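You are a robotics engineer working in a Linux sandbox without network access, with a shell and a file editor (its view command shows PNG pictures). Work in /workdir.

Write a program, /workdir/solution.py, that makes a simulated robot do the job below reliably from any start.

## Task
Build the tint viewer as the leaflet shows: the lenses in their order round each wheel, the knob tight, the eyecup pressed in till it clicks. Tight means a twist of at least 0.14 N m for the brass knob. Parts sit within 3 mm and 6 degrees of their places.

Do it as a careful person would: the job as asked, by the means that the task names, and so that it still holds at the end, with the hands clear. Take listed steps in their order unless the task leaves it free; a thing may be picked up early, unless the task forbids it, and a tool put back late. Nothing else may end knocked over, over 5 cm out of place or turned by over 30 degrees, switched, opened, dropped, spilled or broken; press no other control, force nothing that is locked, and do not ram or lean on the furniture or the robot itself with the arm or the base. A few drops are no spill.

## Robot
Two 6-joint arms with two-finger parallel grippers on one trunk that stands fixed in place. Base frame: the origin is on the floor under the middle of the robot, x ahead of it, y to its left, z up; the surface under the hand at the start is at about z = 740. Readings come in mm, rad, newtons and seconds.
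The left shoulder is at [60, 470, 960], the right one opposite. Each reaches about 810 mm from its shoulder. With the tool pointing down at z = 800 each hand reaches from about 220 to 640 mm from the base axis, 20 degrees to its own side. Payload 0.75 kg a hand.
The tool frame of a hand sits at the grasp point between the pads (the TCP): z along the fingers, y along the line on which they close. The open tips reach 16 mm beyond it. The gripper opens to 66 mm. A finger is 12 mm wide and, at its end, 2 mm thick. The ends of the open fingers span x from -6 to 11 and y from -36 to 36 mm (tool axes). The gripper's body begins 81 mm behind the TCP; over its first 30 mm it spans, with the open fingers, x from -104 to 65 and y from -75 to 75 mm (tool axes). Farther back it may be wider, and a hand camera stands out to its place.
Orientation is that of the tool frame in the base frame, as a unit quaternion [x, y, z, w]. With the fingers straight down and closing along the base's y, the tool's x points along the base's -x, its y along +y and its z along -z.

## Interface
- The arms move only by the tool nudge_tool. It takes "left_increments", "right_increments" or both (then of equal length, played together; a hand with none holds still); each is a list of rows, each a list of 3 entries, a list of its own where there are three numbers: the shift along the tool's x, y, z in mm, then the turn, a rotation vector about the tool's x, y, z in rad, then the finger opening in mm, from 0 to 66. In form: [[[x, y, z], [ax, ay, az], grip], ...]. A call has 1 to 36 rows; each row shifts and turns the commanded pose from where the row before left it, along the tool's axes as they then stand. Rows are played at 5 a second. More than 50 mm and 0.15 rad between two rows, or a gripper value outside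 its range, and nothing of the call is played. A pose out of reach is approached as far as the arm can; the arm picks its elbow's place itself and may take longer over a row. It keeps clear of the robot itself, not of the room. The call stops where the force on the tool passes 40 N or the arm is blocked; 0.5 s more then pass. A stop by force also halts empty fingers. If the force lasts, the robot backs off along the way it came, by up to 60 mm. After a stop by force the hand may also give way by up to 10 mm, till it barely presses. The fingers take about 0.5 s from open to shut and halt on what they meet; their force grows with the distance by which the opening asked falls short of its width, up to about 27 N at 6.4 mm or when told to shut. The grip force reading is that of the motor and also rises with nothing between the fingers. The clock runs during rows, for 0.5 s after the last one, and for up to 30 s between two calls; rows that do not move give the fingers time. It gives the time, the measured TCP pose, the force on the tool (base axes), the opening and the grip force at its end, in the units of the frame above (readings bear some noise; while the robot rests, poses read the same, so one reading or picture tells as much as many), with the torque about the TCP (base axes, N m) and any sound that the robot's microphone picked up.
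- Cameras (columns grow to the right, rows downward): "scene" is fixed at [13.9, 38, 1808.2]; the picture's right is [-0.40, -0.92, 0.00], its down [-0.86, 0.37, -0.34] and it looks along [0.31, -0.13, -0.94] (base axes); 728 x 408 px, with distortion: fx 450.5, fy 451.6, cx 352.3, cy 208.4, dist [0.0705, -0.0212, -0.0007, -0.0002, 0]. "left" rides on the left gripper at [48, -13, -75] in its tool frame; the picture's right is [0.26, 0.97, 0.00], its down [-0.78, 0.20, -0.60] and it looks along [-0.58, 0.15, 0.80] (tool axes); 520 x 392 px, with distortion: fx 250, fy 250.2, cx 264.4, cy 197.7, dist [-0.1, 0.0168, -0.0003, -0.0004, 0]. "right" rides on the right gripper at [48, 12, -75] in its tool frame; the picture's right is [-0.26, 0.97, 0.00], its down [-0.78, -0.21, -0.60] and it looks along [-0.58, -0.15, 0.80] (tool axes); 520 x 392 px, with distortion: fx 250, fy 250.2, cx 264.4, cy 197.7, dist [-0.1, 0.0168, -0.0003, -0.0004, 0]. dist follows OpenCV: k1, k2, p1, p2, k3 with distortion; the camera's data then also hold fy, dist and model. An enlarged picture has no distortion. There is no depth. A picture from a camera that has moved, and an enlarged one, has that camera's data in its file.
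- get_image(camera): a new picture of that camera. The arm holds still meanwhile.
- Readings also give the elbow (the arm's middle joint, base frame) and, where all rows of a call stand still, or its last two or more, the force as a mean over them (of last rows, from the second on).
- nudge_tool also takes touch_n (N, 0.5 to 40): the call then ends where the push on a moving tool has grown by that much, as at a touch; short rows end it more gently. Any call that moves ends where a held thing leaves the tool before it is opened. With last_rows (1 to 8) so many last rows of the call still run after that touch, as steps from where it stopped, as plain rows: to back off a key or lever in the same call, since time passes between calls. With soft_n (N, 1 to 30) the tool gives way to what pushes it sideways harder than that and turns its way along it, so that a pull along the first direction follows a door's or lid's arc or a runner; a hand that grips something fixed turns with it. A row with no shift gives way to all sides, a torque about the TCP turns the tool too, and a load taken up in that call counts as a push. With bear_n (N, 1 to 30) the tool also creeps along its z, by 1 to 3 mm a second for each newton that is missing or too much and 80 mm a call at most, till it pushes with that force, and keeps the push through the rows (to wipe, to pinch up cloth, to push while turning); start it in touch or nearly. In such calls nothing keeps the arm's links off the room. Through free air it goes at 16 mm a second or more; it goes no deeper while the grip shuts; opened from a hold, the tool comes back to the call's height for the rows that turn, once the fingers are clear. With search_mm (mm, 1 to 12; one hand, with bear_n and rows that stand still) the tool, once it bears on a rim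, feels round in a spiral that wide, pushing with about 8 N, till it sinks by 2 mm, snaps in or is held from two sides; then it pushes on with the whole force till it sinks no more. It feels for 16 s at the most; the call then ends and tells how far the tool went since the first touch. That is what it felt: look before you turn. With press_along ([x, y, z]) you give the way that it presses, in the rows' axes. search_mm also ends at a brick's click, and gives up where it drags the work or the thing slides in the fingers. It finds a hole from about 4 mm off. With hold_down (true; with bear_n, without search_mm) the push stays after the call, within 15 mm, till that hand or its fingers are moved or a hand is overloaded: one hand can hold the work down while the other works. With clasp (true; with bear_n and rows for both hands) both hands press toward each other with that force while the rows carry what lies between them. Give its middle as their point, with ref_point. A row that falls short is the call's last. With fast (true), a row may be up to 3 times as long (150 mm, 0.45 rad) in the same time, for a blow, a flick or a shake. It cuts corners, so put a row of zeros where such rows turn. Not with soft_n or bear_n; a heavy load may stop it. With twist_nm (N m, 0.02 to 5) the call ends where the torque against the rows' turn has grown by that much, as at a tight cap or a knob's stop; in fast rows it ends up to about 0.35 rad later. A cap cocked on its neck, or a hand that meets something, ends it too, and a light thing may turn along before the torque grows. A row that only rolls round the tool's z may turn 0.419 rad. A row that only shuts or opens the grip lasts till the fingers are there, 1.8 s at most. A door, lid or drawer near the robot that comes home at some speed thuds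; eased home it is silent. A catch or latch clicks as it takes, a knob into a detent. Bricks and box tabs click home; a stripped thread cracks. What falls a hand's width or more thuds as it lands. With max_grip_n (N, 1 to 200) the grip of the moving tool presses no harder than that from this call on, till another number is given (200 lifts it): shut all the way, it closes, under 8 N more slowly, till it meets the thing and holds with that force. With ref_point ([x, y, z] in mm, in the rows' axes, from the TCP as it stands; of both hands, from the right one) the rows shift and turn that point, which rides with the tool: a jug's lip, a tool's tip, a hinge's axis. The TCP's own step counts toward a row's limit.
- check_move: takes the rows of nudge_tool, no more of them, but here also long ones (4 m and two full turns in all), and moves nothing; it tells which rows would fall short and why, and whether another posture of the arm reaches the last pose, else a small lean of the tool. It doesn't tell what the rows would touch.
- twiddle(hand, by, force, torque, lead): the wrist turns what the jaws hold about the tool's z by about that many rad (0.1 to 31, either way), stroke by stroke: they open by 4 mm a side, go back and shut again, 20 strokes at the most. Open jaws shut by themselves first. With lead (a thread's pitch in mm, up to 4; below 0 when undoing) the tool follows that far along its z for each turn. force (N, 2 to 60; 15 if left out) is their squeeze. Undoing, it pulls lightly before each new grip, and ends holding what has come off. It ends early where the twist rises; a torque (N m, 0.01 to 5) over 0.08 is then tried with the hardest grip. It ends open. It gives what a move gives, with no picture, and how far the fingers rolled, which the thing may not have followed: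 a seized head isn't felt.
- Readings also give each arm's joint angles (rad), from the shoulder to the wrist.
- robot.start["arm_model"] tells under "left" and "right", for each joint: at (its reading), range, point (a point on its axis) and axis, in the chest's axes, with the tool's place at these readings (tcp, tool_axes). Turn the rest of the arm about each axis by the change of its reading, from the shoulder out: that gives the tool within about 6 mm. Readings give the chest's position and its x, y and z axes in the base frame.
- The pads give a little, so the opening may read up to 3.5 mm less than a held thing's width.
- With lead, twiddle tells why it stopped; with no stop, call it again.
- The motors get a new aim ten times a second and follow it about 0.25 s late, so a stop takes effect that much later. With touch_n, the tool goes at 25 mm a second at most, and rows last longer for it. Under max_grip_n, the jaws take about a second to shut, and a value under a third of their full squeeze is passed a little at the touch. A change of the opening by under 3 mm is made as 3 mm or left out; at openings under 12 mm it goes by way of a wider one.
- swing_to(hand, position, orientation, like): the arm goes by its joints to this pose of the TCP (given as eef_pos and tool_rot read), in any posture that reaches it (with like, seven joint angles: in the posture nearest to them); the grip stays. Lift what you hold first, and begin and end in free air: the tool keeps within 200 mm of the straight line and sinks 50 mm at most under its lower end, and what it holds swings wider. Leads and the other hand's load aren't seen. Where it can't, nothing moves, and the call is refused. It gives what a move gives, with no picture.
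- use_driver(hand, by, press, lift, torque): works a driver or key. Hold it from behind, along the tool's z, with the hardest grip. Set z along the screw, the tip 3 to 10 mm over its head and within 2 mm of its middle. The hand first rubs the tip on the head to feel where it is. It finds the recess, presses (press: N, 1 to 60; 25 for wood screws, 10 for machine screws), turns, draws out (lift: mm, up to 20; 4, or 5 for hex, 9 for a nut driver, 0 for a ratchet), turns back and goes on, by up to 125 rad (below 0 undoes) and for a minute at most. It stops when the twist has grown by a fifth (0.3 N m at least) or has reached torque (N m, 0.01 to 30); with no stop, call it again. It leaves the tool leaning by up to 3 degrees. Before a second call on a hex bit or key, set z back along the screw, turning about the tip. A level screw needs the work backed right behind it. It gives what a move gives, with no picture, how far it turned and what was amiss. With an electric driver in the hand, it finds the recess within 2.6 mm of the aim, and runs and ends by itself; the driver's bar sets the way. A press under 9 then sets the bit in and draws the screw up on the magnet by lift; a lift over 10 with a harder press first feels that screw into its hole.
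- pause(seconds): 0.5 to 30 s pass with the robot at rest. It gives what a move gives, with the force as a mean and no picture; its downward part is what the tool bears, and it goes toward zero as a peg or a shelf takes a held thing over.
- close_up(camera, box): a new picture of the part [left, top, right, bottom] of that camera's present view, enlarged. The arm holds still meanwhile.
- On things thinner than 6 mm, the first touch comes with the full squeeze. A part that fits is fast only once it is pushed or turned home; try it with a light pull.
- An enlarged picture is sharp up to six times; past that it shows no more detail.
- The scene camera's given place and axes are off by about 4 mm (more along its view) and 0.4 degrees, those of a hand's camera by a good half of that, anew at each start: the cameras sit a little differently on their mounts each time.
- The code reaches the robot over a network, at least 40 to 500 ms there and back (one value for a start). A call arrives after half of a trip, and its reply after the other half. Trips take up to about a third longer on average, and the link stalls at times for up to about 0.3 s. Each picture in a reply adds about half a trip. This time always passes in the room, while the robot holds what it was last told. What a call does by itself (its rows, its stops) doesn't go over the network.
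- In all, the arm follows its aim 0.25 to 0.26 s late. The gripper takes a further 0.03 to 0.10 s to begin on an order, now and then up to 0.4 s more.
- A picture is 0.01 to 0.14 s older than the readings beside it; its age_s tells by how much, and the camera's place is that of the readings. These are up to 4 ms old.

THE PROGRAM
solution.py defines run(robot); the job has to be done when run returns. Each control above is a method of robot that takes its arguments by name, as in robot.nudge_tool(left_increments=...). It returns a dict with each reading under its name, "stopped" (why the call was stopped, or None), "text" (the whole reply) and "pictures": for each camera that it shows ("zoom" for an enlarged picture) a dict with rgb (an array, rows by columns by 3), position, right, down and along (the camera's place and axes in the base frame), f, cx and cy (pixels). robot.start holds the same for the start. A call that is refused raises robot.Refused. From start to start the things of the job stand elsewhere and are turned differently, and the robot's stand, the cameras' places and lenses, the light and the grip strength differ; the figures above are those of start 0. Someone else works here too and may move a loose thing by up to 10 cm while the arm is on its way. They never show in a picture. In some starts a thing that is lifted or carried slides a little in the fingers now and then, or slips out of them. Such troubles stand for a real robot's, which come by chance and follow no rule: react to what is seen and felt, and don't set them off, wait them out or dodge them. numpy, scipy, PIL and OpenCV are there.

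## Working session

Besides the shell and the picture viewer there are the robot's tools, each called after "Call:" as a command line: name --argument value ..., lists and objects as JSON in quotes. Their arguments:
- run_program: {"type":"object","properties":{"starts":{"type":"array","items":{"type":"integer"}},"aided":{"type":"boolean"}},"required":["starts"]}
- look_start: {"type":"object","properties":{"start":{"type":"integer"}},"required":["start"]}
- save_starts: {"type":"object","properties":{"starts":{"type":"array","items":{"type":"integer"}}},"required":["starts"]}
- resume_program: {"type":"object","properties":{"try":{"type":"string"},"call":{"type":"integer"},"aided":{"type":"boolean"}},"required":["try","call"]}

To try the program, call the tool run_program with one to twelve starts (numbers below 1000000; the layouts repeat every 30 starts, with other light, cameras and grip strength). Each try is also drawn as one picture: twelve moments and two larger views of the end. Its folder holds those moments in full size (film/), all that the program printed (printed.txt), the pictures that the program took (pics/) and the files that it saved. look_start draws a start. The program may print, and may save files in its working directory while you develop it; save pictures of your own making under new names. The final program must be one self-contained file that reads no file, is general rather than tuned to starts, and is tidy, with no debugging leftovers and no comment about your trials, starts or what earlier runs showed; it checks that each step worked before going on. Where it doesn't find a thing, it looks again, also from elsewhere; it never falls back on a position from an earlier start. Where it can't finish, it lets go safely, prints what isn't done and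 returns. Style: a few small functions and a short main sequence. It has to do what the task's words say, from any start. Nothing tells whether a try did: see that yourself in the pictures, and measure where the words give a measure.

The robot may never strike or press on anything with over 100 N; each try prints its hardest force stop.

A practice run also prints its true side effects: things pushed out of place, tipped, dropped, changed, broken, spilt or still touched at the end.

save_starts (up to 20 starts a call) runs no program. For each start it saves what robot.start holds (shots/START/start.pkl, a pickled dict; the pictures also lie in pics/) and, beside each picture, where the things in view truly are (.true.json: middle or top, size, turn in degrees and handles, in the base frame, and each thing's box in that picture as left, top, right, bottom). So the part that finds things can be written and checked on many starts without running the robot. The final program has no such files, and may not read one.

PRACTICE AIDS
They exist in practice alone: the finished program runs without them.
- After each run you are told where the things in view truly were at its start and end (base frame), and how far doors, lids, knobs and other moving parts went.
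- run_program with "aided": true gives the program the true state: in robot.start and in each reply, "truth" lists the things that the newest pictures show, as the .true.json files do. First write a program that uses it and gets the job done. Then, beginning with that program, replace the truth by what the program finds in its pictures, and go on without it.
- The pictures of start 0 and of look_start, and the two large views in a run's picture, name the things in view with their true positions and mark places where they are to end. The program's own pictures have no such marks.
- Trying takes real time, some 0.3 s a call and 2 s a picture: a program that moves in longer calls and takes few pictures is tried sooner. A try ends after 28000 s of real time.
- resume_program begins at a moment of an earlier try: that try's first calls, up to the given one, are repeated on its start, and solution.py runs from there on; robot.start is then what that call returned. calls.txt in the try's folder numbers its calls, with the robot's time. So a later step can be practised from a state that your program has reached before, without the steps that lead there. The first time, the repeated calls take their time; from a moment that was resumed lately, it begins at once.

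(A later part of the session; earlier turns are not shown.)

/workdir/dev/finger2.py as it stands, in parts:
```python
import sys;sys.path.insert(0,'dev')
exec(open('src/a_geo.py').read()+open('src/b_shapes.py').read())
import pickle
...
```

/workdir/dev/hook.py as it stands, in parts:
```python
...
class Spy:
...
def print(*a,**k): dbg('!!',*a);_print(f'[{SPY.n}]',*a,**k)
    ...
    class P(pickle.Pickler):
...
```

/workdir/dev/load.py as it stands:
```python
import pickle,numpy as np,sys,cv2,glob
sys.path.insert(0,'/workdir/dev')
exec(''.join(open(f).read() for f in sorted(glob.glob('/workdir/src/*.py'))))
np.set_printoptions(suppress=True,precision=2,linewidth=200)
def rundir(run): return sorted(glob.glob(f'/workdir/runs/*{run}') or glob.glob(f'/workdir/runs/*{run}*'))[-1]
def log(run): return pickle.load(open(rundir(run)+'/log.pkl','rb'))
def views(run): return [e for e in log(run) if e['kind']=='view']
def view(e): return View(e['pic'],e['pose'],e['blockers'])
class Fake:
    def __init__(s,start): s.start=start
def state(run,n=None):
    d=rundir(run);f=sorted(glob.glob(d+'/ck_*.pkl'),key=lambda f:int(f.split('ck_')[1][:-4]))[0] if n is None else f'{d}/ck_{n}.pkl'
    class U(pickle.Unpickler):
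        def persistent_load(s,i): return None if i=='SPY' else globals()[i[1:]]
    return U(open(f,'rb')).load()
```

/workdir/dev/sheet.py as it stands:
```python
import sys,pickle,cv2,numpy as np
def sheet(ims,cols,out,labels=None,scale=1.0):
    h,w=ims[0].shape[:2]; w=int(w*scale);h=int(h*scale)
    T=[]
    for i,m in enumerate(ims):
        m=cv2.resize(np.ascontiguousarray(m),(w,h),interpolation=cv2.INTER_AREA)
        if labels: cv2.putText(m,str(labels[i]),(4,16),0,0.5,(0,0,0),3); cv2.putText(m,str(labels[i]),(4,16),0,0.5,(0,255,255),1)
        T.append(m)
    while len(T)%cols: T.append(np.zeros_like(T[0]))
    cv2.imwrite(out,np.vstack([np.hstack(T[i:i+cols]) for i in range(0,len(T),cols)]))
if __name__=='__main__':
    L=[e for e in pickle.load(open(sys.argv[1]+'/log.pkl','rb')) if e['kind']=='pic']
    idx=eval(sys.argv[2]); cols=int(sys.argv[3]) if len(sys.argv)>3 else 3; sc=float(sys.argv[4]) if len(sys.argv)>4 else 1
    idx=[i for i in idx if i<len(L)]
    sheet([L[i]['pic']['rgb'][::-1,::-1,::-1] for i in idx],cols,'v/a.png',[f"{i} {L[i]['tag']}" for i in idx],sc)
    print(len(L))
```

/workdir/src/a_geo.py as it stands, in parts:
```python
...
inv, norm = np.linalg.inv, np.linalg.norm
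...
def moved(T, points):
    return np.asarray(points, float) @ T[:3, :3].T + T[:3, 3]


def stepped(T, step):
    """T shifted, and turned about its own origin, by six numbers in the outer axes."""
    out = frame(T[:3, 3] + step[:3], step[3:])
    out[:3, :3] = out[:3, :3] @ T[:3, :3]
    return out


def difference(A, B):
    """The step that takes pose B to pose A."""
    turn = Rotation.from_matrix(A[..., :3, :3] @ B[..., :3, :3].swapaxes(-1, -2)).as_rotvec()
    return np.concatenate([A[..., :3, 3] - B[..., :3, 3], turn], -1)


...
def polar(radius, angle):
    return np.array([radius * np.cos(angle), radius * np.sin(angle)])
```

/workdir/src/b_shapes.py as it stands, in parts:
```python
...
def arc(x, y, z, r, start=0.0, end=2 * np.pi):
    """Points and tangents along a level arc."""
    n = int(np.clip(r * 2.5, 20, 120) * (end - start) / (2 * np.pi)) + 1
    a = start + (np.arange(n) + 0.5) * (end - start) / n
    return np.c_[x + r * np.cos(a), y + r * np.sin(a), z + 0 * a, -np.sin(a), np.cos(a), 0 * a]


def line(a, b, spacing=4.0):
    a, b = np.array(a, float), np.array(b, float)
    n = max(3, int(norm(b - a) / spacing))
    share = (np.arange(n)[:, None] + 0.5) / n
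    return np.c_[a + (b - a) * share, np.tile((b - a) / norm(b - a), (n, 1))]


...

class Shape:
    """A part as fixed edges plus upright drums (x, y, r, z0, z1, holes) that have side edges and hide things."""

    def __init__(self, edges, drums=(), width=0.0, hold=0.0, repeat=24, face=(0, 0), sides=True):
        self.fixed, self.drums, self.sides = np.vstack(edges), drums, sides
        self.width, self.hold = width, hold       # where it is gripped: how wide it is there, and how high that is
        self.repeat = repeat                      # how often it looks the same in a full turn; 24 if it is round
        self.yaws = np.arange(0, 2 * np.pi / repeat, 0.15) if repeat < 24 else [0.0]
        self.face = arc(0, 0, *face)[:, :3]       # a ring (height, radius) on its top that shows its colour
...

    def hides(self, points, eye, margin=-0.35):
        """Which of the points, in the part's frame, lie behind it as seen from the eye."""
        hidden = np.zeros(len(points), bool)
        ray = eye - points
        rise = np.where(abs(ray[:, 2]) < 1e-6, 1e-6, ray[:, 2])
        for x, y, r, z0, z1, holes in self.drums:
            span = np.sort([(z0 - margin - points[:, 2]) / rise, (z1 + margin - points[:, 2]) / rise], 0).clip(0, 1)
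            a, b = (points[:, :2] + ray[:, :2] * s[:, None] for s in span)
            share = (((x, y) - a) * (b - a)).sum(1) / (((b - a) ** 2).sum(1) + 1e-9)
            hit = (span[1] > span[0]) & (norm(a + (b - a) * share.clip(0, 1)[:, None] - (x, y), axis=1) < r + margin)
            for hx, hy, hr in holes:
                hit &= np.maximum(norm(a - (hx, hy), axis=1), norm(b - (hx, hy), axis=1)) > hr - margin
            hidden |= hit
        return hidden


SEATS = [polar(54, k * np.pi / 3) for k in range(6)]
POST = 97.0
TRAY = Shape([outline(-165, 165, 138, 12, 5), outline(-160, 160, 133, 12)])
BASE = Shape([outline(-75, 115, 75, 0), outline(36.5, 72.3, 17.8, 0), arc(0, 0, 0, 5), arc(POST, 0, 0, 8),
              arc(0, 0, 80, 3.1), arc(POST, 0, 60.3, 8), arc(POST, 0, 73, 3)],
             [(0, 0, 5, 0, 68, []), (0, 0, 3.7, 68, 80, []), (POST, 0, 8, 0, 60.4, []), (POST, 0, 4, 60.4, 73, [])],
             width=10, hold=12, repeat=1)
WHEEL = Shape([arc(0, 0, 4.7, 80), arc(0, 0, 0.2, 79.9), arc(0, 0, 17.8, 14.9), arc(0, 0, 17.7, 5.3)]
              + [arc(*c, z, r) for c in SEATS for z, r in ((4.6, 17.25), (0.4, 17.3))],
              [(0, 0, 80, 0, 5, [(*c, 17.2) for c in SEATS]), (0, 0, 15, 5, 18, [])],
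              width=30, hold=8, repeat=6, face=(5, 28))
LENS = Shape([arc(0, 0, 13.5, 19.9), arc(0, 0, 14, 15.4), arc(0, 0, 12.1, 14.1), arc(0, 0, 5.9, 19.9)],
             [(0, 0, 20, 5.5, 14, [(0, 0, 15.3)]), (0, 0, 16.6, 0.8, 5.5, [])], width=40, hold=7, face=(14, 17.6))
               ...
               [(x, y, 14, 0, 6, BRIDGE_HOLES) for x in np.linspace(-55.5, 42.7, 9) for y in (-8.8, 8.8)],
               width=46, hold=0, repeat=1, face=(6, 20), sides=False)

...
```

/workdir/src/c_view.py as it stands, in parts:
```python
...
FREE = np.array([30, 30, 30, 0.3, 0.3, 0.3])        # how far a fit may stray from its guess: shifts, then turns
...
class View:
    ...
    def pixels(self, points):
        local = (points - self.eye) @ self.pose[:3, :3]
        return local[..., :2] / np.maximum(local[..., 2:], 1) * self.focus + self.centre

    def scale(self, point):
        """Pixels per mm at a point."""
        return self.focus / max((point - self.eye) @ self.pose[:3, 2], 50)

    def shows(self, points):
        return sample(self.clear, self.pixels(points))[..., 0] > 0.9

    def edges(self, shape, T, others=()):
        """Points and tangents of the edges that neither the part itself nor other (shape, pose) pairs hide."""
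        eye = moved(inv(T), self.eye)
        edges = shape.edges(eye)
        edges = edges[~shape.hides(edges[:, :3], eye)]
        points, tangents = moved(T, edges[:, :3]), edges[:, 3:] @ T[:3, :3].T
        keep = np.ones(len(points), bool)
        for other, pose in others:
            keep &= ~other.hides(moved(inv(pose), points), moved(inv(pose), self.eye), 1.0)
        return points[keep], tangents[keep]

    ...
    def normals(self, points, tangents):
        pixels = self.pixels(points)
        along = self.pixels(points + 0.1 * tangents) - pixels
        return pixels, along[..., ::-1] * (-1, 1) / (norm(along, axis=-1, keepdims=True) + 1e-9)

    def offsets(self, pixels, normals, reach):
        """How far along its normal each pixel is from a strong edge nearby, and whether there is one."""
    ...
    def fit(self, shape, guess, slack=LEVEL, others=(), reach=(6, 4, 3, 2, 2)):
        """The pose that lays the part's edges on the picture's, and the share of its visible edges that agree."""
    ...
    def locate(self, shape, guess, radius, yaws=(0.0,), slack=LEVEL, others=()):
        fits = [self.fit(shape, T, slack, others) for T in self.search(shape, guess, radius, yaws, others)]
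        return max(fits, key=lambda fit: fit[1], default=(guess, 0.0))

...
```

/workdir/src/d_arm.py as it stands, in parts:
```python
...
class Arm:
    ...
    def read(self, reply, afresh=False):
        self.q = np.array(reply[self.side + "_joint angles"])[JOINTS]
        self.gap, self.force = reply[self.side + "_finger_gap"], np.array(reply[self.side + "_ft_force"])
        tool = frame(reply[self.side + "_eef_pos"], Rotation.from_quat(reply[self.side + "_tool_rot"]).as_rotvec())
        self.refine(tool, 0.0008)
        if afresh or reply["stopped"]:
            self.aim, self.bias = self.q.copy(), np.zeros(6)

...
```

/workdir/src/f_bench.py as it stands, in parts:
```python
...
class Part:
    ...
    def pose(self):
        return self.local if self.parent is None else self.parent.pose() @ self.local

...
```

View /workdir/v/a.png

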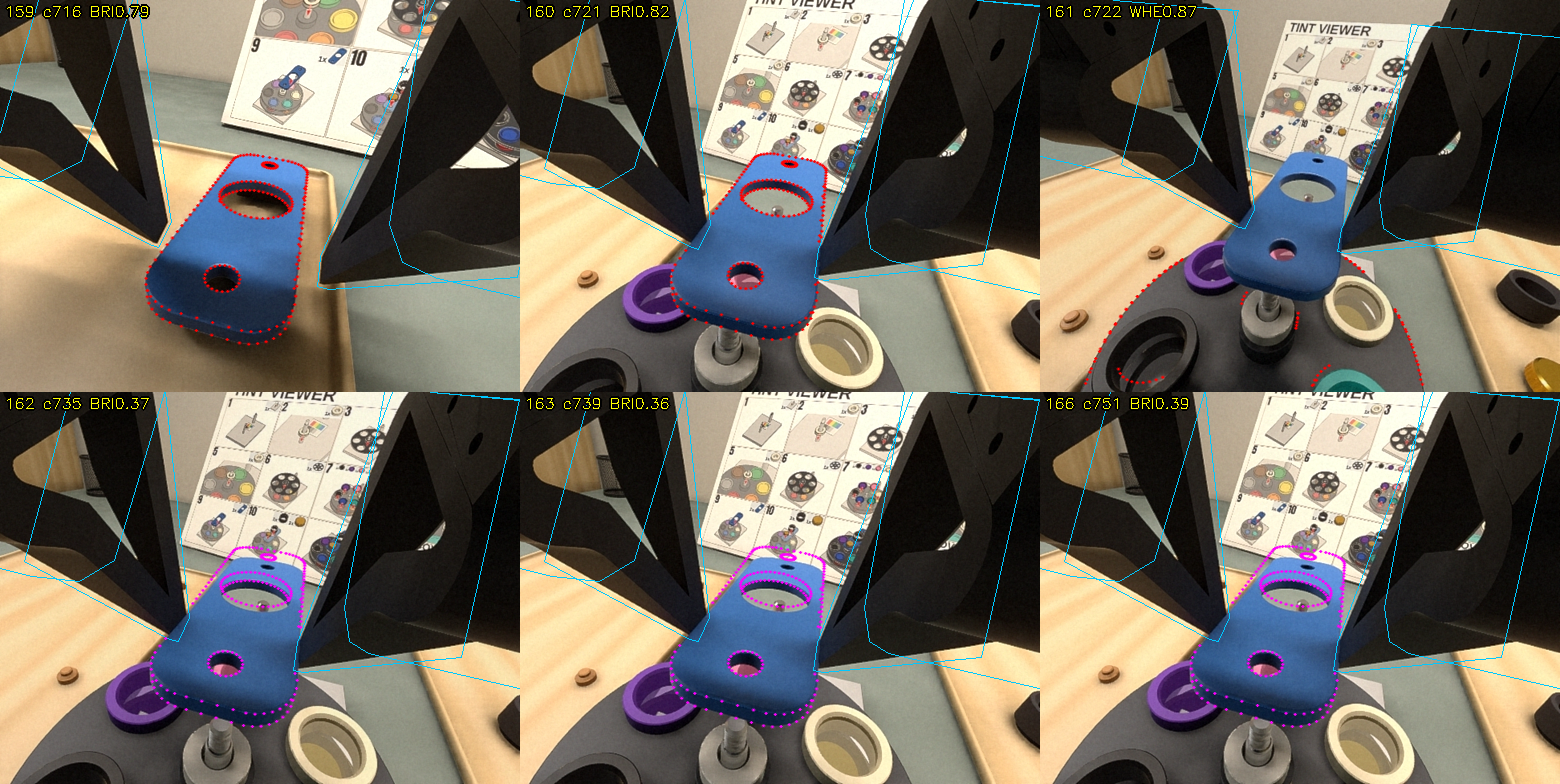

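```bash
cd /workdir && python3 dev/show.py 019_start3 | grep WHEEL | awk '{printf "%s ", $0; if (NR%3==0) print ""}' | sed "s/{'WHEEL'//g; s/call //g; s/}//g"; echo; grep -n "WHEEL" runs/019_start3/dbg.txt | head -50 | cut -c1-120
```

```text
0 4 : 0.71 2 6 : 0.71 3 8 : 0.83 
4 10 : 0.77 5 12 : 0.68 9 21 : 0.78 
11 23 : 0.74 12 25 : 0.82 13 27 : 0.79 
14 29 : 0.77 58 173 : 0.75 59 179 : 0.66 
61 188 : 0.55 62 205 : 0.63 66 219 : 0.59 
71 244 : 0.56 76 269 : 0.71 81 295 : 0.67 
86 325 : 0.66 91 351 : 0.8 93 362 : 0.66 
94 364 : 0.85 95 371 : 0.8 96 385 : 0.69 
100 400 : 0.9 102 419 : 0.75 103 425 : 0.67 
104 433 : 0.74 105 435 : 0.68 106 437 : 0.77 
107 445 : 0.67 108 451 : 0.69 109 454 : 0.67 
110 471 : 0.63 114 486 : 0.52 115 489 : 0.54 
117 493 : 0.48 118 496 : 0.57 120 500 : 0.55 
125 526 : 0.56 130 551 : 0.75 135 580 : 0.79 
140 610 : 0.64 145 637 : 0.66 147 649 : 0.58 
148 651 : 0.68 149 658 : 0.76 150 671 : 0.6 
154 685 : 0.84 161 722 : 0.87 
65:[173 256s]   sight WHEEL [-0.5  0.3  1.1] [-0. -0.  0.] 0.75
67:[179 262s]   sight WHEEL [-0.1 -0.  -0.1] [ 0.  0. -0.] 0.66
74:[205 300s]   sight WHEEL [-0.9 -0.8  1.9] [-0.  -0.  -0.3] 0.6
82:[219 320s]   sight WHEEL [-1.1 -1.1  2.4] [ 0. -0. -0.] 0.54
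94:[244 355s]   sight WHEEL [-0.4  0.7 -0.1] [-0.   0.  -0.1] 0.52
106:[269 396s]   sight WHEEL [-0.3  0.4 -0. ] [ 0.  -0.  -1.9] 0.7
118:[295 430s]   sight WHEEL [0.1 0.1 0. ] [ 0.   0.  -0.2] 0.62
130:[325 470s]   sight WHEEL [-0.2  0.2 -1.1] [ 0. -0. -0.] 0.62
142:[351 504s]   sight WHEEL [0.3 0.  0.3] [ 0.  -0.   0.7] 0.7
148:[362 517s]   sight WHEEL [-0.3 -0.2  0.3] [ 0. -0.  0.] 0.65
149:[364 520s]   sight WHEEL [ 0.5 -0.   0.2] [-0. -0. -0.] 0.8
151:[371 527s]   sight WHEEL [-0.5  0.1  0.1] [ 0. -0. -0.] 0.68
154:[385 549s]   sight WHEEL [-0.4 -0.6 -1.2] [ 0. -0.  2.] 0.69
162:[400 570s]   sight WHEEL [-0.   0.4  0.1] [-0.  0. -0.] 0.88
169:[419 597s]   sight WHEEL [-0.7  0.3  0.5] [ 0.  -0.   0.1] 0.75
171:[425 603s]   sight WHEEL [0.2 0.  0.2] [ 0.  0. -0.] 0.66
177:[435 617s] inspect WHEEL [ 528. -393.  745.] 0.68 +
179:[437 620s]   sight WHEEL [ 0.2 -0.6  0.3] [ 0. -0.  0.] 0.77
181:[445 629s]   sight WHEEL [ 0.1  0.2 -0.1] [ 0. -0. -0.] 0.65
183:[451 639s]   sight WHEEL [ 1.2 -0.8 -1. ] [ 0.  0. -0.] 0.64
188:[471 677s]   sight WHEEL [-0.7  0.1  2.5] [ 0.   0.  -1.6] 0.59
196:[486 697s]   sight WHEEL NONE 0.5
197:[489 705s]   sight WHEEL [-1.2  0.6  2.1] [-0.  -0.   0.1] 0.53
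201:[493 713s]   sight WHEEL NONE 0.14
202:[496 721s]   sight WHEEL [ 0.1  0.1 -0.4] [-0.  -0.  -0.1] 0.56
206:[500 730s]   sight WHEEL [ 0.4 -0.8  0.8] [ 0.7 -0.4  0. ] 0.25
218:[526 769s]   sight WHEEL [0.2 0.7 0.4] [ 0.   0.  -1.7] 0.54
230:[551 803s]   sight WHEEL [-0.5  0.1 -1. ] [ 0.  -0.   1.1] 0.68
242:[580 854s]   sight WHEEL [-0.   0.2  0.6] [-0.  -0.   2.9] 0.71
254:[610 894s]   sight WHEEL [-0.2 -1.1 -0.6] [-0.2 -0.8  0.3] 0.2
266:[637 928s]   sight WHEEL [-0.2  1.4  1. ] [-1.3  0.3  0.3] 0.26
272:[649 947s]   sight WHEEL [ 1.2  0.3 -2.3] [-0. -0. -0.] 0.55
273:[651 950s]   sight WHEEL [-0.6 -0.8  1.2] [ 0.  0. -0.] 0.68
275:[658 958s]   sight WHEEL [-0.1  0.2  0.2] [ 0.  0. -0.] 0.67
278:[671 978s]   sight WHEEL [ 0.4  0.1 -1.4] [-0.  -0.   0.4] 0.58
286:[685 994s]   sight WHEEL [-0.4 -0.9  1.3] [-0. -0. -0.] 0.81
303:[722 1044s]   sight WHEEL [2.8 1.1 0.3] [-0.9  3.6 -0. ] 0.87
```

```bash
cd /workdir && python3 dev/show.py 019_start3 "[58,62,66,110,114,120,125,147,150]" 3 1
```

```text
167
```

View /workdir/v/a.png

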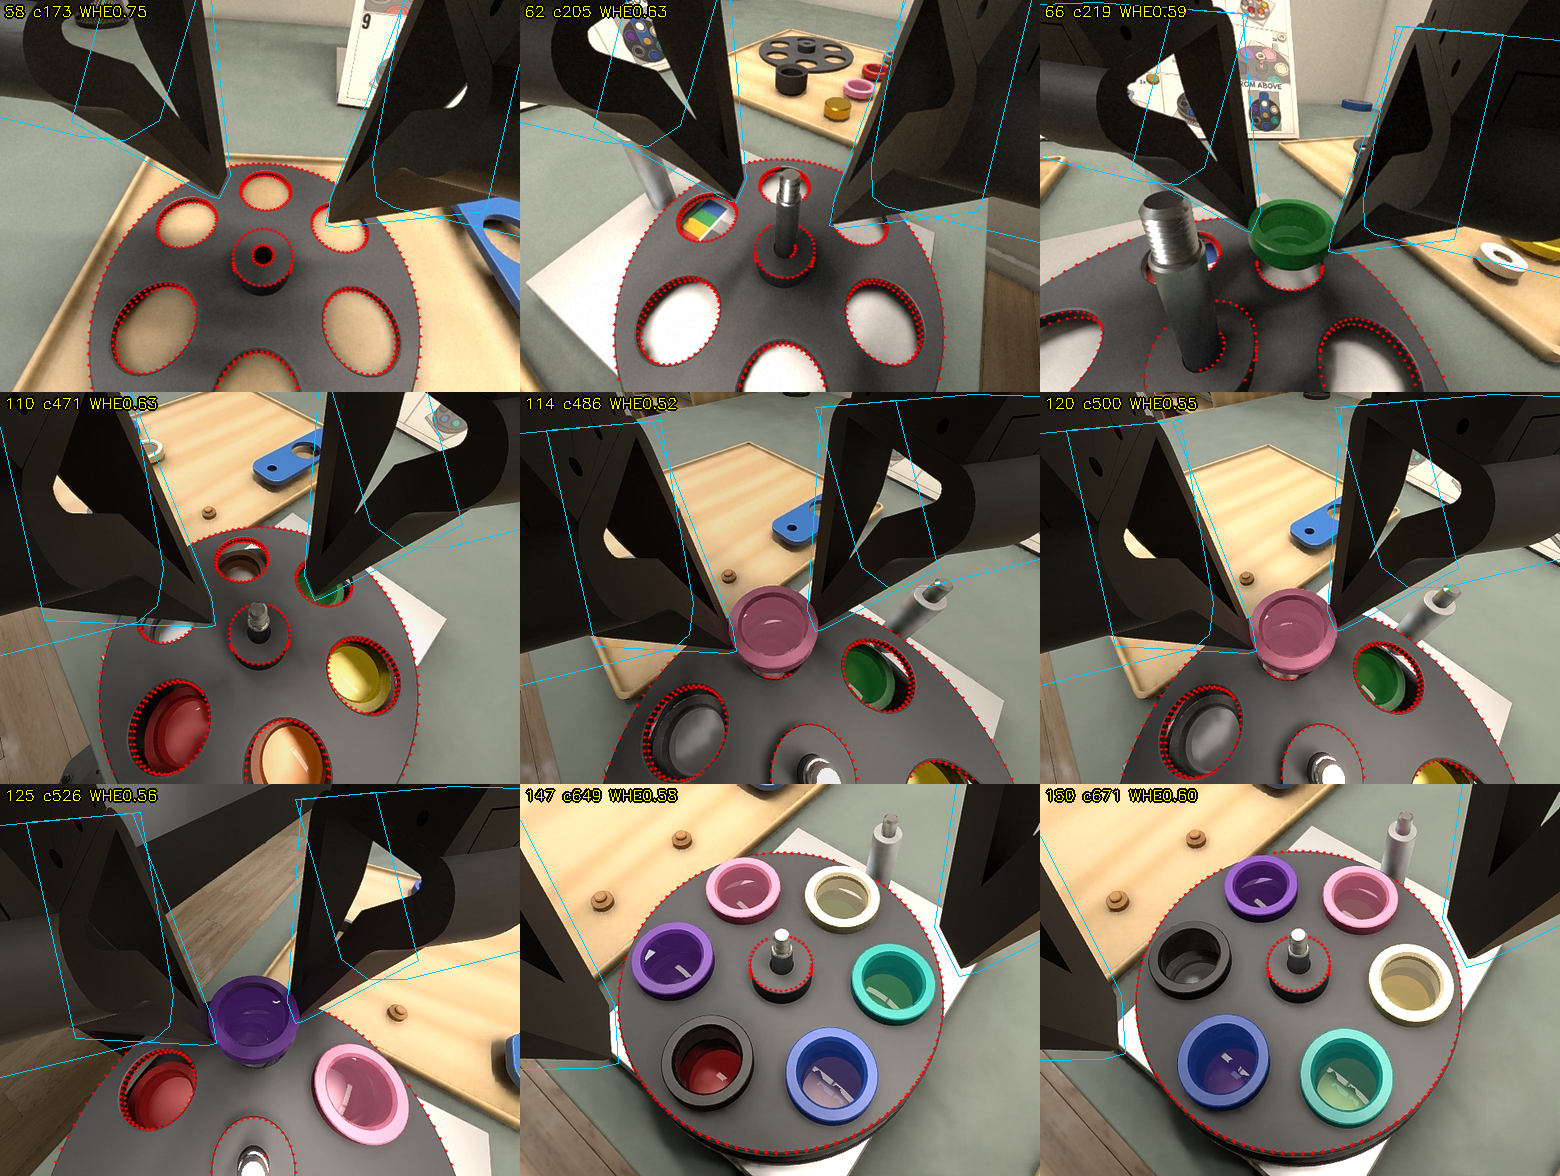

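```bash
cd /workdir && cat > /tmp/z.py <<'E'
exec(open('/workdir/dev/load.py').read())
V=views('019_start3')
out=[]
for i,box in ((62,(100,280,260,392)),(66,(330,260,520,392)),(114,(110,270,270,382)),(59,None)):
    im=V[i]['pic']['rgb'][::-1,::-1,::-1]
    if box: im=im[box[1]:box[3],box[0]:box[2]]
    im=(255*(im/255.)**0.55).astype(np.uint8)
    out.append(cv2.resize(im,(760,540),interpolation=cv2.INTER_CUBIC))
cv2.imwrite('v/a.png',np.vstack([np.hstack(out[:2]),np.hstack(out[2:])]))
E
python3 /tmp/z.py
```

```text
(no output)
```

View /workdir/v/a.png

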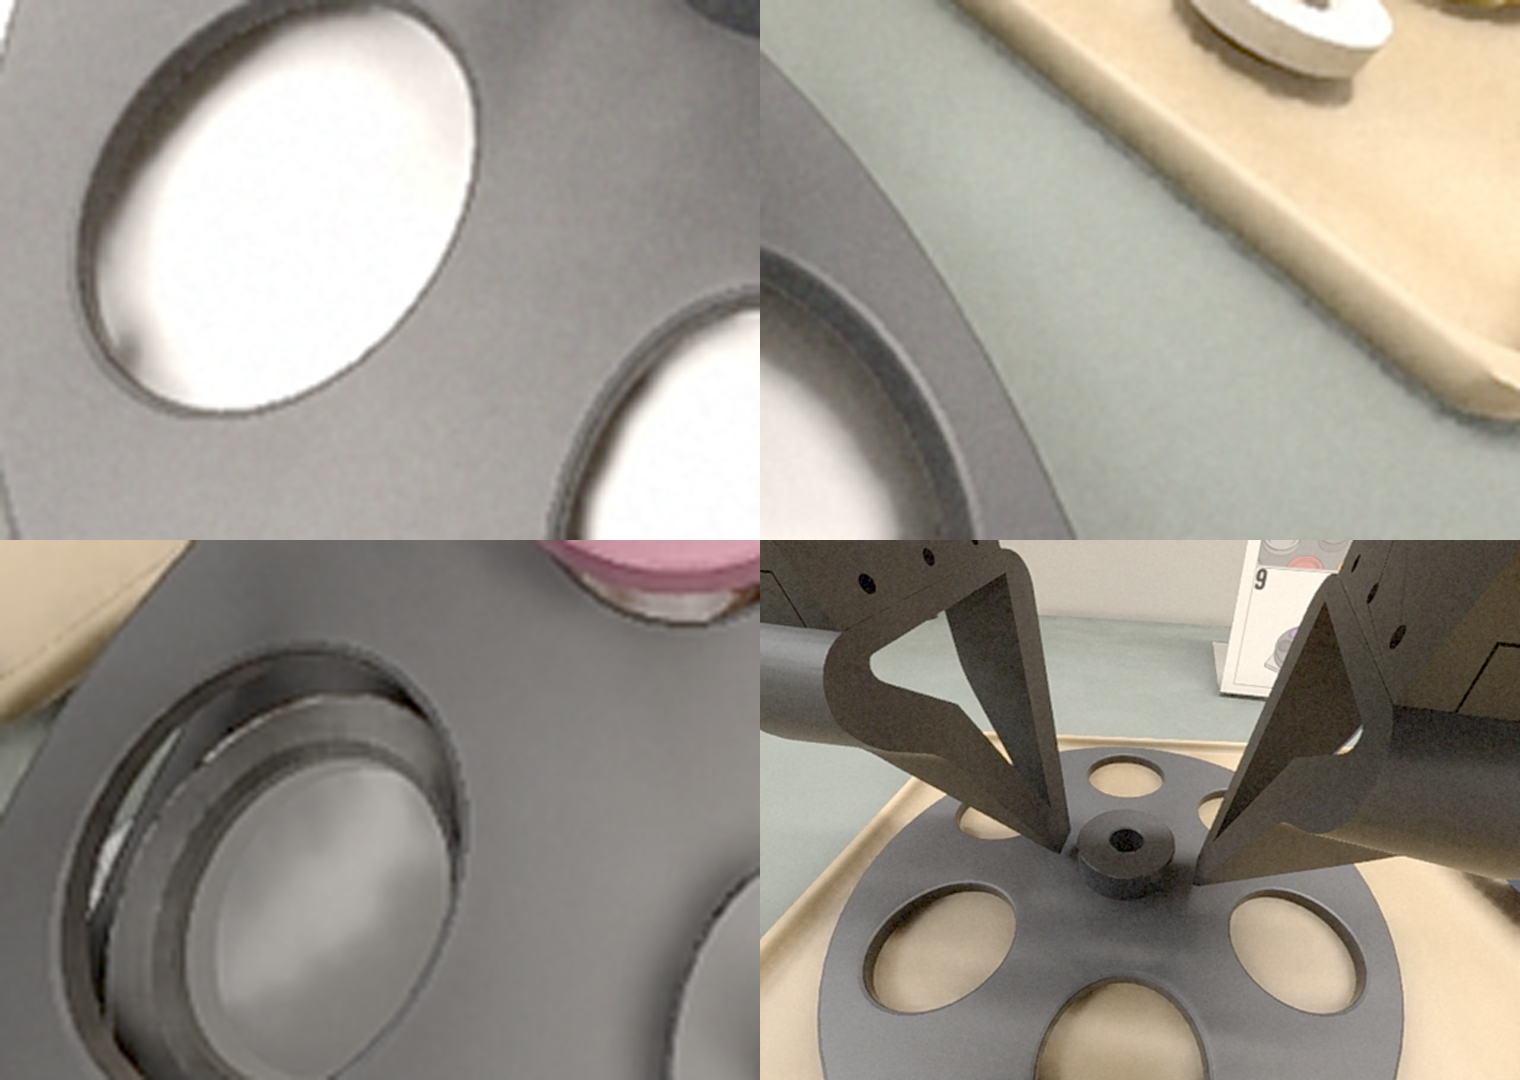

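```bash
cd /workdir && cat > dev/joint.py <<'E'
exec(open('/workdir/dev/load.py').read())
def joint(items,R,make,iters=4,anchor=None,prior=3):
    """items: (View,T,others); R: list of [z,r,centres]; make(R)->drums"""
    R=[[z,r,c] for z,r,c in R];Ts=[T for _,T,_ in items]
    for it in range(iters):
        sh=Shape([arc(*c,z,r) for z,r,cs in R for c in cs],make(R),sides=False)
        H=np.eye(2*len(R))*prior;g=np.zeros(2*len(R));stat=np.zeros((len(R),3));qs=[]
        for i,(v,_,oth) in enumerate(items):
            Ts[i],q=v.fit(sh,Ts[i],FREE,oth,reach=(4,3,2,2));T=Ts[i];qs.append(q);A=[];B=[];b=[]
            for k,(z,r,cs) in enumerate(R):
                for c in cs:
                    e=arc(*c,z,r);e=e[~sh.hides(e[:,:3],moved(inv(T),v.eye))];P=moved(T,e[:,:3])
                    if not len(P):continue
                    s=v.shows(P)
                    for o,po in oth: s&=~o.hides(moved(inv(po),P),moved(inv(po),v.eye),1.0)
                    e=e[s];P=P[s]
                    if not len(P):continue
                    px,n=v.normals(P,e[:,3:]@T[:3,:3].T);o,f=v.offsets(px,n,3 if it<1 else 2)
                    rad=np.c_[(e[:,:2]-c)/r,0*e[:,0]]@T[:3,:3].T;J=np.zeros((len(P),2*len(R)))
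                    J[:,2*k]=((v.pixels(P+.01*T[:3,2])-px)*n).sum(1)/.01;J[:,2*k+1]=((v.pixels(P+.01*rad)-px)*n).sum(1)/.01
                    K=np.array([((v.pixels(moved(stepped(T,1e-4*s)@inv(T),P))-px)*n).sum(1) for s in np.eye(6)]).T/1e-4
                    w=np.sqrt(f/(1+(o/.6)**2));A.append(J*w[:,None]);B.append(K*w[:,None]);b.append(o*w)
                    stat[k]+=len(P),f.sum(),(f&(abs(o)<max(.5,.15*v.scale(T[:3,3])))).sum()
            A=np.vstack(A);B=np.vstack(B);b=np.concatenate(b);Q=np.linalg.qr(B)[0];A=A-Q@(Q.T@A);b=b-Q@(Q.T@b);H+=A.T@A;g+=A.T@b
        if anchor is not None:
            for a in anchor:H[a,a]+=1e7
        x=np.linalg.solve(H,g)*1.5
        for k in range(len(R)):R[k][0]+=x[2*k];R[k][1]+=x[2*k+1]
    for (z,r,c),s in zip(R,stat):print('  z %.2f r %.2f x%d  n %d found %.2f agree %.2f'%(z,r,len(c),s[0],s[1]/max(s[0],1),s[2]/max(s[0],1)))
    print(' q',np.array(qs));return R,Ts
def best(e,name): return max((f for f in e['fits'] if f['name']==name),key=lambda f:f['q'])['T']
E
cat > /tmp/w.py <<'E'
exec(open('/workdir/dev/joint.py').read())
V=views('019_start3')
idx=[3,4,5,11,12,13,14,58,59,102,103,105,106,107,108]
items=[(view(V[i]),best(V[i],'WHEEL'),[]) for i in idx]
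O=[(0,0)]
mk=lambda R:[(0,0,80,0,5,[(*c,17.2) for c in SEATS]),(0,0,15,5,18,[])]
print('old');R,Ts=joint(items,[(4.7,80,O),(.2,79.9,O),(17.8,14.9,O),(17.7,5.3,O),(4.6,17.25,SEATS),(.4,17.3,SEATS)],mk,5,anchor=[0])
print(np.array([T[2,3] for T in Ts]))
print('new');R,Ts=joint(items,[(4.7,80,O),(.2,79.9,O),(17.8,14.9,O),(17.7,5.3,O),(4.2,17.25,SEATS),(5,18.1,SEATS),(.4,17.3,SEATS)],mk,5,anchor=[0])
print(np.array([T[2,3] for T in Ts]))
E
python3 /tmp/w.py
```

```text
old
  z 4.70 r 80.06 x1  n 1333 found 1.00 agree 0.86
  z 1.38 r 80.10 x1  n 345 found 1.00 agree 0.88
  z 17.01 r 14.77 x1  n 327 found 0.99 agree 0.69
  z 17.44 r 5.20 x1  n 0 found 0.00 agree 0.00
  z 5.26 r 17.43 x6  n 3487 found 0.97 agree 0.63
  z 0.59 r 17.35 x6  n 2041 found 0.97 agree 0.92
 q [0.86 0.77 0.74 0.8  0.86 0.78 0.8  0.84 0.75 0.8  0.78 0.85 0.81 0.76 0.32]
[745.07 745.15 745.42 748.23 745.51 745.3  745.27 745.9  745.78 745.36 745.49 745.24 745.53 745.46 765.01]
new
  z 4.70 r 79.93 x1  n 1333 found 0.99 agree 0.80
  z 1.48 r 80.21 x1  n 381 found 0.99 agree 0.87
  z 16.72 r 14.78 x1  n 293 found 1.00 agree 0.71
  z 17.29 r 5.19 x1  n 0 found 0.00 agree 0.00
  z 5.09 r 17.45 x6  n 3486 found 0.98 agree 0.66
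  z 5.09 r 17.47 x6  n 3486 found 0.98 agree 0.68
  z 0.43 r 17.32 x6  n 2052 found 0.98 agree 0.93
 q [0.88 0.73 0.71 0.78 0.87 0.74 0.72 0.82 0.75 0.76 0.8  0.84 0.78 0.81 0.25]
[745.12 745.59 745.68 748.59 745.62 745.71 745.43 746.1  745.95 745.65 745.71 745.44 745.84 745.67 764.84]
```

```bash
cd /workdir && cat > /tmp/w2.py <<'E'
exec(open('/workdir/dev/joint.py').read())
V=views('019_start3')
idx=[3,4,5,12,13,14,58,59,102,103,105,106,107,62,110]
O=[(0,0)]
dr=[(0,0,80,0,5,[(*c,17.2) for c in SEATS]),(0,0,15,5,18,[])]
class S2(Shape):
    def edges(s,eye):
        return np.vstack([s.fixed]+[arc(*c,s.z,s.r,a-s.w,a+s.w) for c in SEATS for a in [np.arctan2(*(eye[:2]-c)[::-1])]])
rows=[]
sh=S2([arc(0,0,4.7,80),arc(0,0,0.4,80),arc(0,0,17.8,14.9)]+[arc(*c,.4,17.3) for c in SEATS],dr);sh.z,sh.r,sh.w=4.3,17.25,1.3
for i in idx:
    v=view(V[i]);T,q=v.fit(sh,best(V[i],'WHEEL'),FREE,reach=(3,2,2));print(i,round(q,2),T[2,3].round(1),end='; ')
    eye=moved(inv(T),v.eye)
    for name,z,r,cs in (('top',4.3,17.25,SEATS),('bot',.4,17.3,SEATS),('rim',4.7,80,O),('rimb',.4,80,O),('hub',17.8,14.9,O)):
      for c in cs:
        e=arc(*c,z,r);e=e[~sh.hides(e[:,:3],eye)];P=moved(T,e[:,:3])
        if not len(P):continue
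        s=v.shows(P);e=e[s];P=P[s]
        if not len(P):continue
        px,n=v.normals(P,e[:,3:]@T[:3,:3].T);o,f=v.offsets(px,n,3)
        rad=np.c_[(e[:,:2]-c)/r,0*e[:,0]];J=((v.pixels(P+.01*rad@T[:3,:3].T)-px)*n).sum(1)/.01
        ray=eye-e[:,:3];sl=(ray*rad).sum(1)/ray[:,2]
        rows+=[(name,a,b) for a,b,ff in zip(sl,o/J,f) if ff]
print()
for name in ('top','bot','rim','rimb','hub'):
    A=np.array([r[1:] for r in rows if r[0]==name]);print(name)
    for lo in np.arange(-1.4,1.4,.2):
        m=(A[:,0]>=lo)&(A[:,0]<lo+.2)
        if m.sum()>15:print('  %.1f n%4d'%(lo+.1,m.sum()),np.percentile(A[m,1],[15,50,85]))
E
python3 /tmp/w2.py
```

```text
3 0.9 745.4; 4 0.94 745.5; 5 0.88 745.8; 12 0.87 745.7; 13 0.98 745.7; 14 0.94 745.8; 58 0.93 746.1; 59 0.83 746.0; 102 0.92 745.5; 103 0.85 745.6; 105 0.86 745.5; 106 0.94 745.7; 107 0.86 745.6; 62 0.78 765.3; 110 0.77 791.8; 
top
  -1.3 n  41 [0.4  0.64 0.87]
  -1.1 n  60 [0.23 0.66 0.88]
  -0.9 n 133 [0.26 0.64 0.94]
  -0.7 n 224 [-2.65  0.59  0.84]
  -0.5 n 387 [-1.98  0.55  0.79]
  -0.3 n 477 [-1.39 -0.93  0.69]
  -0.1 n 584 [-0.73 -0.4   0.  ]
  0.1 n 461 [-0.27 -0.04  0.1 ]
  0.3 n 432 [-0.18 -0.    0.11]
  0.5 n 293 [-0.27 -0.05  0.03]
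  0.7 n 133 [-0.28 -0.13 -0.04]
  0.9 n  24 [-0.42 -0.26 -0.07]
bot
  -1.3 n  33 [-0.09  0.08  0.24]
  -1.1 n  59 [-0.31 -0.08  0.11]
  -0.9 n 126 [-0.18 -0.05  0.08]
  -0.7 n 218 [-0.07  0.01  0.07]
  -0.5 n 397 [-0.04  0.06  0.14]
  -0.3 n 490 [-0.1   0.03  0.14]
  -0.1 n 574 [-0.18 -0.01  0.14]
  0.1 n  88 [-0.4  -0.21 -0.07]
rim
  -1.3 n  64 [-0.09  0.04  0.17]
  -1.1 n  72 [-0.21 -0.03  0.1 ]
  -0.9 n 136 [-0.12 -0.03  0.06]
  -0.7 n 225 [-0.12 -0.03  0.05]
  -0.5 n 216 [-0.15 -0.06 -0.  ]
  -0.3 n 134 [-0.16 -0.08 -0.01]
  -0.1 n 122 [-0.05  0.03  0.1 ]
  0.1 n  97 [0.14 0.47 0.69]
  0.3 n  49 [-0.4   0.96  1.39]
  0.5 n  41 [-0.37 -0.21 -0.05]
rimb
  -0.1 n  42 [0.1  0.24 0.39]
  0.1 n 100 [-0.09 -0.02  0.09]
  0.3 n  46 [-0.07 -0.    0.06]
  0.5 n  41 [-0.04  0.02  0.09]
hub
  -0.7 n  37 [-0.9  -0.53 -0.11]
  -0.5 n  74 [-0.75 -0.43 -0.01]
  -0.3 n  94 [-0.86 -0.38  0.04]
  -0.1 n  75 [-0.75 -0.26  0.09]
  0.1 n  98 [-0.45 -0.1   0.19]
  0.3 n  84 [-0.11  0.17  0.36]
  0.5 n  29 [0.15 0.33 0.45]
```

```bash
cd /workdir && sed -n 166,192p runs/019_start3/dbg.txt | cut -c1-200; python3 - <<'E'
exec(open('/workdir/dev/load.py').read())
L=log('019_start3')
for e in L:
    if e['kind']=='call' and 426<=e['n']<=433 and 't' in e['r']:
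        r=e['r'];print(e['n'],e['name'],e['args'],r['t'],r['right_eef_pos'],r['right_finger_gap'],r['stopped'])
print([e for e in L if e['kind']=='call' and e['r'].get('stopped')][0]['r']['text'][:600])
E
```

```text
[416 589s]   sight SPACER [0.3 0.3 2.2] [ 0. -0.  0.] 0.91
[416 589s] == checkpoint step 13 wheel
[416 589s] route right lean 0.0 facing 0 63 from [ 533. -391.  745.] to [357. -54. 790.] 
[419 597s]   sight WHEEL [-0.7  0.3  0.5] [ 0.  -0.   0.1] 0.75
[424 603s]   trim 0 [-0.3 -0.4 -0.1] [-0.   0.   0.3]
[425 603s]   sight WHEEL [0.2 0.  0.2] [ 0.  0. -0.] 0.66
[426 605s]   grip 0 gap 29.4 [0.1 0.2 0. ] [-0.  -0.   0.1]
[428 607s]   STOP nudge_tool stopped in row 3 (right hand): the held thing left the tool; the commanded pose is now the measured one
[428 607s]   TEXT stopped in row 3 (right hand): the held thing left the tool; the commanded pose is now the measured one ['stopped in row 3 (right hand)']
[428 607s] !! wheel: the right arm stopped: stopped in row 3 (right hand): the held thing left the tool; the commanded pose is now the measured one
[429 609s]   grip 10.0 gap 10.0 [-0.1 -0.1  0.1] [-0.  0. -0.]
[435 617s] inspect WHEEL [ 528. -393.  745.] 0.68 +
[435 617s] route right lean 0.0 facing 0 63 from [ 529. -392.  745.] to [357. -54. 790.] 
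[437 620s]   sight WHEEL [ 0.2 -0.6  0.3] [ 0. -0.  0.] 0.77
[444 629s]   trim 2 [ 0.   0.4 -0.6] [0.2 0.1 0.2]
[445 629s]   sight WHEEL [ 0.1  0.2 -0.1] [ 0. -0. -0.] 0.65
[446 630s]   grip 0 gap 29.4 [0.3 0.3 0.2] [ 0.  -0.  -0.1]
[451 639s]   sight WHEEL [ 1.2 -0.8 -1. ] [ 0.  0. -0.] 0.64
[454 647s]   hold [0.2 0.3 0.3] [ 0.  -0.1 -0.2] 0.15 gap 29.4
[459 654s]   trim 4 [ 0.7 -0.  -0.1] [-0.2 -0.   0.1]
[467 673s]   lower 48>46.5(1.5) 42>47.3(3.5) W42>47.1(3.2) W42>37.6(0.7) 36>36.3(1.3) 30>27.5(1.2) 24>23.9(1.3) 9>8.6(1.1) -2>1.9(1.3) | [-0.5  1.2  1.9] [ 0.1 -0.1 -0. ]
[468 674s]   grip 39 gap 38.6 [ 0.5 -0.2 -1.5] [ 0.  -0.1  0. ]
[471 677s]   sight WHEEL [-0.7  0.1  2.5] [ 0.   0.  -1.6] 0.59
[471 677s] == checkpoint step 14 pink lens
[471 677s] route right lean 0.0 facing 30 62 from [ 407. -306.  746.] to [383.  -8. 789.] 
[473 682s]   sight LENS [-0.2 -0.4 -0.1] [-0.  0. -0.] 0.85
[479 689s]   trim 1 [-0.2 -0.4  0.5] [-0.2  0.3 -0.3]
426 nudge_tool {'right_increments': 3} 604.6 [535.9, -388.4, 768.8] 29.4 None
427 nudge_tool {'right_increments': 4} 606.0 [535.0, -388.8, 779.8] 29.4 None
428 nudge_tool {'right_increments': 3} 607.3 [534.5, -388.9, 818.0] 0.0 stopped in row 3 (right hand): the held thing left the tool; the commanded pose is now the measured one
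429 nudge_tool {'right_increments': 3} 608.6 [534.4, -389.0, 818.1] 10.0 None
430 nudge_tool {'right_increments': 4} 610.0 [533.6, -389.0, 832.0] 10.0 None
431 nudge_tool {'right_increments': 3} 611.2 [534.1, -389.4, 867.2] 10.0 None
432 nudge_tool {'right_increments': 9} 613.5 [422.3, -383.1, 1006.1] 65.9 None
t: 607.3
left_eef_pos: [284.1, 398.9, 967.0]
left_tool_rot: [-0.01, 1.0, 0.003, 0.0]
left_ft_force: [1.7, -0.2, 0.2]
left_torque: [-0.01, 0.1, 0.0]
left_finger_gap: 34.8
left_finger_force: 0.1
left_joint angles: [0.311, -0.358, 0.0, 2.251, -0.003, 1.25, 0.332]
left_elbow: [12.9, 484.9, 1261.9]
right_eef_pos: [534.5, -388.9, 818.0]
right_tool_rot: [-0.043, 0.999, -0.027, 0.01]
right_ft_force: [0.0, 0.2, -2.3]
right_torque: [0.0, -0.05, -0.01]
right_finger_gap: 0.0
right_finger_force: 25.1
right_joint angles: [0.192, 0.613, 0.0, 1.496, -0.065, 1.023, 0.14]
right_elbow: [276.9, -427.9, 1171.0]
ri
```

```bash
cd /workdir && python3 - <<'E'
import re
p='src/b_shapes.py';s=open(p).read()
a=s.index('class Shape:');b=s.index('    def hides(')
s=s[:a]+'''def placed(T, edges):
    return np.c_[moved(T, edges[:, :3]), edges[:, 3:] @ T[:3, :3].T]


class Shape:
    """A part as edges, brows (edges that show only from behind) and upright drums (x, y, r, z0, z1, holes)."""

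    def __init__(self, edges, drums=(), brows=(), width=0.0, hold=0.0, repeat=24, face=(0, 0)):
        self.fixed, self.brows, self.drums = np.vstack(edges), np.vstack([np.zeros((0, 6)), *brows]), drums
        self.width, self.hold = width, hold       # where it is gripped: how wide it is there, and how high that is
        self.repeat = repeat                      # how often it looks the same in a full turn; 24 if it is round
        self.yaws = np.arange(0, 2 * np.pi / repeat, 0.15) if repeat < 24 else [0.0]
        self.face = arc(0, 0, *face)[:, :3]       # a ring (height, radius) on its top that shows its colour
        self.skin = np.vstack([self.fixed] + [arc(x, y, z, r)[::2] for x, y, r, z0, z1, _ in drums
                                              for z in np.linspace(z0, z1, 2 + int(z1 - z0) // 8)])[:, :3]
        self.radius = norm(self.skin[:, :2], axis=1).max()

    def edges(self, eye):
        parts = [self.fixed, self.brows[np.cross(eye - self.brows[:, :3], self.brows[:, 3:])[:, 2] < 0]]
        for x, y, r, z0, z1, _ in self.drums:
            away = eye[:2] - (x, y)
            if norm(away) > 1.3 * r and z1 - z0 > 6:
                for s in (-1, 1):
                    p = (x, y) + polar(r, np.arctan2(away[1], away[0]) + s * np.arccos(r / norm(away)))
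                    parts.append(line((*p, z0 + 1), (*p, z1 - 1), 2.5))
        return np.vstack(parts)

'''+s[b:]
s=s.replace('''        return hidden


SEATS''','''        return hidden


def joined(things):
    """One shape out of several upright (shape, pose) pairs."""
    drums = [(*moved(T, (x, y, 0))[:2], r, z0 + T[2, 3], z1 + T[2, 3],
              [(*moved(T, (hx, hy, 0))[:2], hr) for hx, hy, hr in holes])
             for shape, T in things for x, y, r, z0, z1, holes in shape.drums]
    return Shape([placed(T, shape.fixed) for shape, T in things], drums, [placed(T, shape.brows) for shape, T in things])


SEATS''')
a=s.index('WHEEL = Shape(');b=s.index('LENS = Shape(')
s=s[:a]+'''WHEEL = Shape([arc(0, 0, 0.4, 80)] + [arc(*c, 0.4, 17.3) for c in SEATS],
              [(0, 0, 80, 0, 5, [(*c, 17.2) for c in SEATS]), (0, 0, 15, 5, 18, [])],
              [arc(0, 0, 4.6, 80), arc(0, 0, 17.3, 14.8)] + [arc(*c, 4.3, 17.2) * (1, 1, 1, -1, -1, -1) for c in SEATS],
              width=30, hold=8, repeat=6, face=(5, 28))
'''+s[b:]
s=s.replace(", face=(6, 20), sides=False)",", face=(6, 20))")
open(p,'w').write(s)
p='src/c_view.py';s=open(p).read()
s=s.replace('''        edges = edges[~shape.hides(edges[:, :3], eye)]
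        points, tangents = moved(T, edges[:, :3]), edges[:, 3:] @ T[:3, :3].T
''','''        points, tangents = np.hsplit(placed(T, edges[~shape.hides(edges[:, :3], eye)]), 2)
''')
open(p,'w').write(s)
E
cat > /tmp/g.py <<'E'
exec(open('/workdir/dev/load.py').read())
import time
from sheet import sheet
V=views('019_start3')
cks=sorted(int(f.split('ck_')[1][:-4]) for f in glob.glob(rundir('019_start3')+'/ck_*.pkl'))
def family(b,part): return [part]+[q for p in b.parts if p.parent is part for q in family(b,p)]
ims=[];lab=[]
SL=np.array([30,30,5,.006,.006,.3])
for i,heldv in ((60,60),(66,65),(86,85),(91,90),(100,99),(109,109),(114,113),(125,124),(140,139),(147,None),(154,153),(161,160)):
    e=V[i];n=max(c for c in cks if c<e['n']);b,_=state('019_start3',n);v=view(e)
    fam=family(b,b.top);sh=joined([(p.shape,inv(b.top.pose())@p.pose()) for p in fam]);oth=b.things(*fam)
    if heldv is not None:
        f=max(V[heldv]['fits'],key=lambda f:f['q']);oth=oth+[(globals()[f['name']],f['T'])]
    t=time.time();T,q=v.locate(sh,b.top.pose(),12,(-.06,0,.06),SL,oth);t=time.time()-t
    T2,q2=v.fit(sh,T,FREE,oth,reach=(3,2,2))
    P=v.edges(sh,T,oth)[0];P=P[v.shows(P)]
    print(i,e['n'],'q %.2f'%q,len(P),difference(T,b.top.pose())*[1,1,1,57,57,57],'free %.2f'%q2,difference(T2,T)*[1,1,1,57,57,57],'%.1fs'%t)
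    im=np.ascontiguousarray(e['pic']['rgb'][:,:,::-1])
    for u in v.pixels(P):cv2.circle(im,(int(u[0]*16),int(u[1]*16)),14,(0,0,255),-1,16,4)
    ims.append(im[::-1,::-1]);lab.append(f'{i} {q:.2f}')
sheet([ims[k] for k in (0,5,8,9,10,11)],3,'v/a.png',[lab[k] for k in (0,5,8,9,10,11)],1)
E
python3 /tmp/g.py
```

```text
60 185 q 0.85 208 [ 0.81  0.86 -0.61  0.07 -0.01 -0.09] free 0.84 [ 0.02 -0.   -0.14  0.12 -0.04  0.01] 0.3s
66 219 q 0.85 119 [-1.13 -0.93  2.48 -0.05 -0.    0.03] free 0.85 [ 0.01  0.01 -0.01 -0.03 -0.01 -0.01] 0.3s
86 325 q 0.74 333 [-0.08  0.18 -1.27 -0.07  0.27 -0.28] free 0.74 [-0.02  0.    0.07 -0.09  0.12 -0.04] 0.4s
91 351 q 0.77 334 [ 0.4   0.09 -0.3   0.04 -0.01  0.61] free 0.77 [ 0.    0.01 -0.02  0.02 -0.01 -0.  ] 0.4s
100 400 q 0.70 698 [ 0.11  0.55 -0.13 -0.12  0.18  0.43] free 0.70 [ 0.01  0.    0.01 -0.08  0.07 -0.02] 0.4s
109 454 q 0.95 144 [ 0.53 -0.61 -0.01  0.02  0.02  0.2 ] free 0.94 [ 0.03  0.01  0.05  0.16  0.   -0.02] 0.4s
114 486 q 0.66 162 [-0.55  0.    2.52  0.05 -0.14 -0.02] free 0.73 [-0.08  0.05 -0.13  0.16 -0.28 -0.  ] 0.3s
125 526 q 0.79 251 [-0.23  0.93 -0.45  0.25 -0.05 -1.37] free 0.82 [-0.    0.11 -0.36  0.6   0.4   0.07] 0.3s
140 610 q 0.75 238 [ 0.09 -1.14 -0.44  0.08 -0.17  0.29] free 0.75 [-0.   -0.04 -0.11 -0.06 -0.16  0.02] 0.4s
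147 649 q 0.65 1078 [ 0.38 -0.72 -1.25  0.35  0.15 -0.86] free 0.66 [ 0.01  0.01 -0.    0.07  0.03  0.02] 0.5s
154 685 q 0.65 584 [-0.61 -0.94  1.25  0.14 -0.35 -1.52] free 0.66 [ 0.01  0.02  0.01  0.08 -0.15  0.01] 0.5s
161 722 q 0.68 420 [-1.07  0.42  0.07 -0.05 -0.14 -1.55] free 0.66 [ 0.02  0.02 -0.03  0.01 -0.11 -0.01] 0.5s
```

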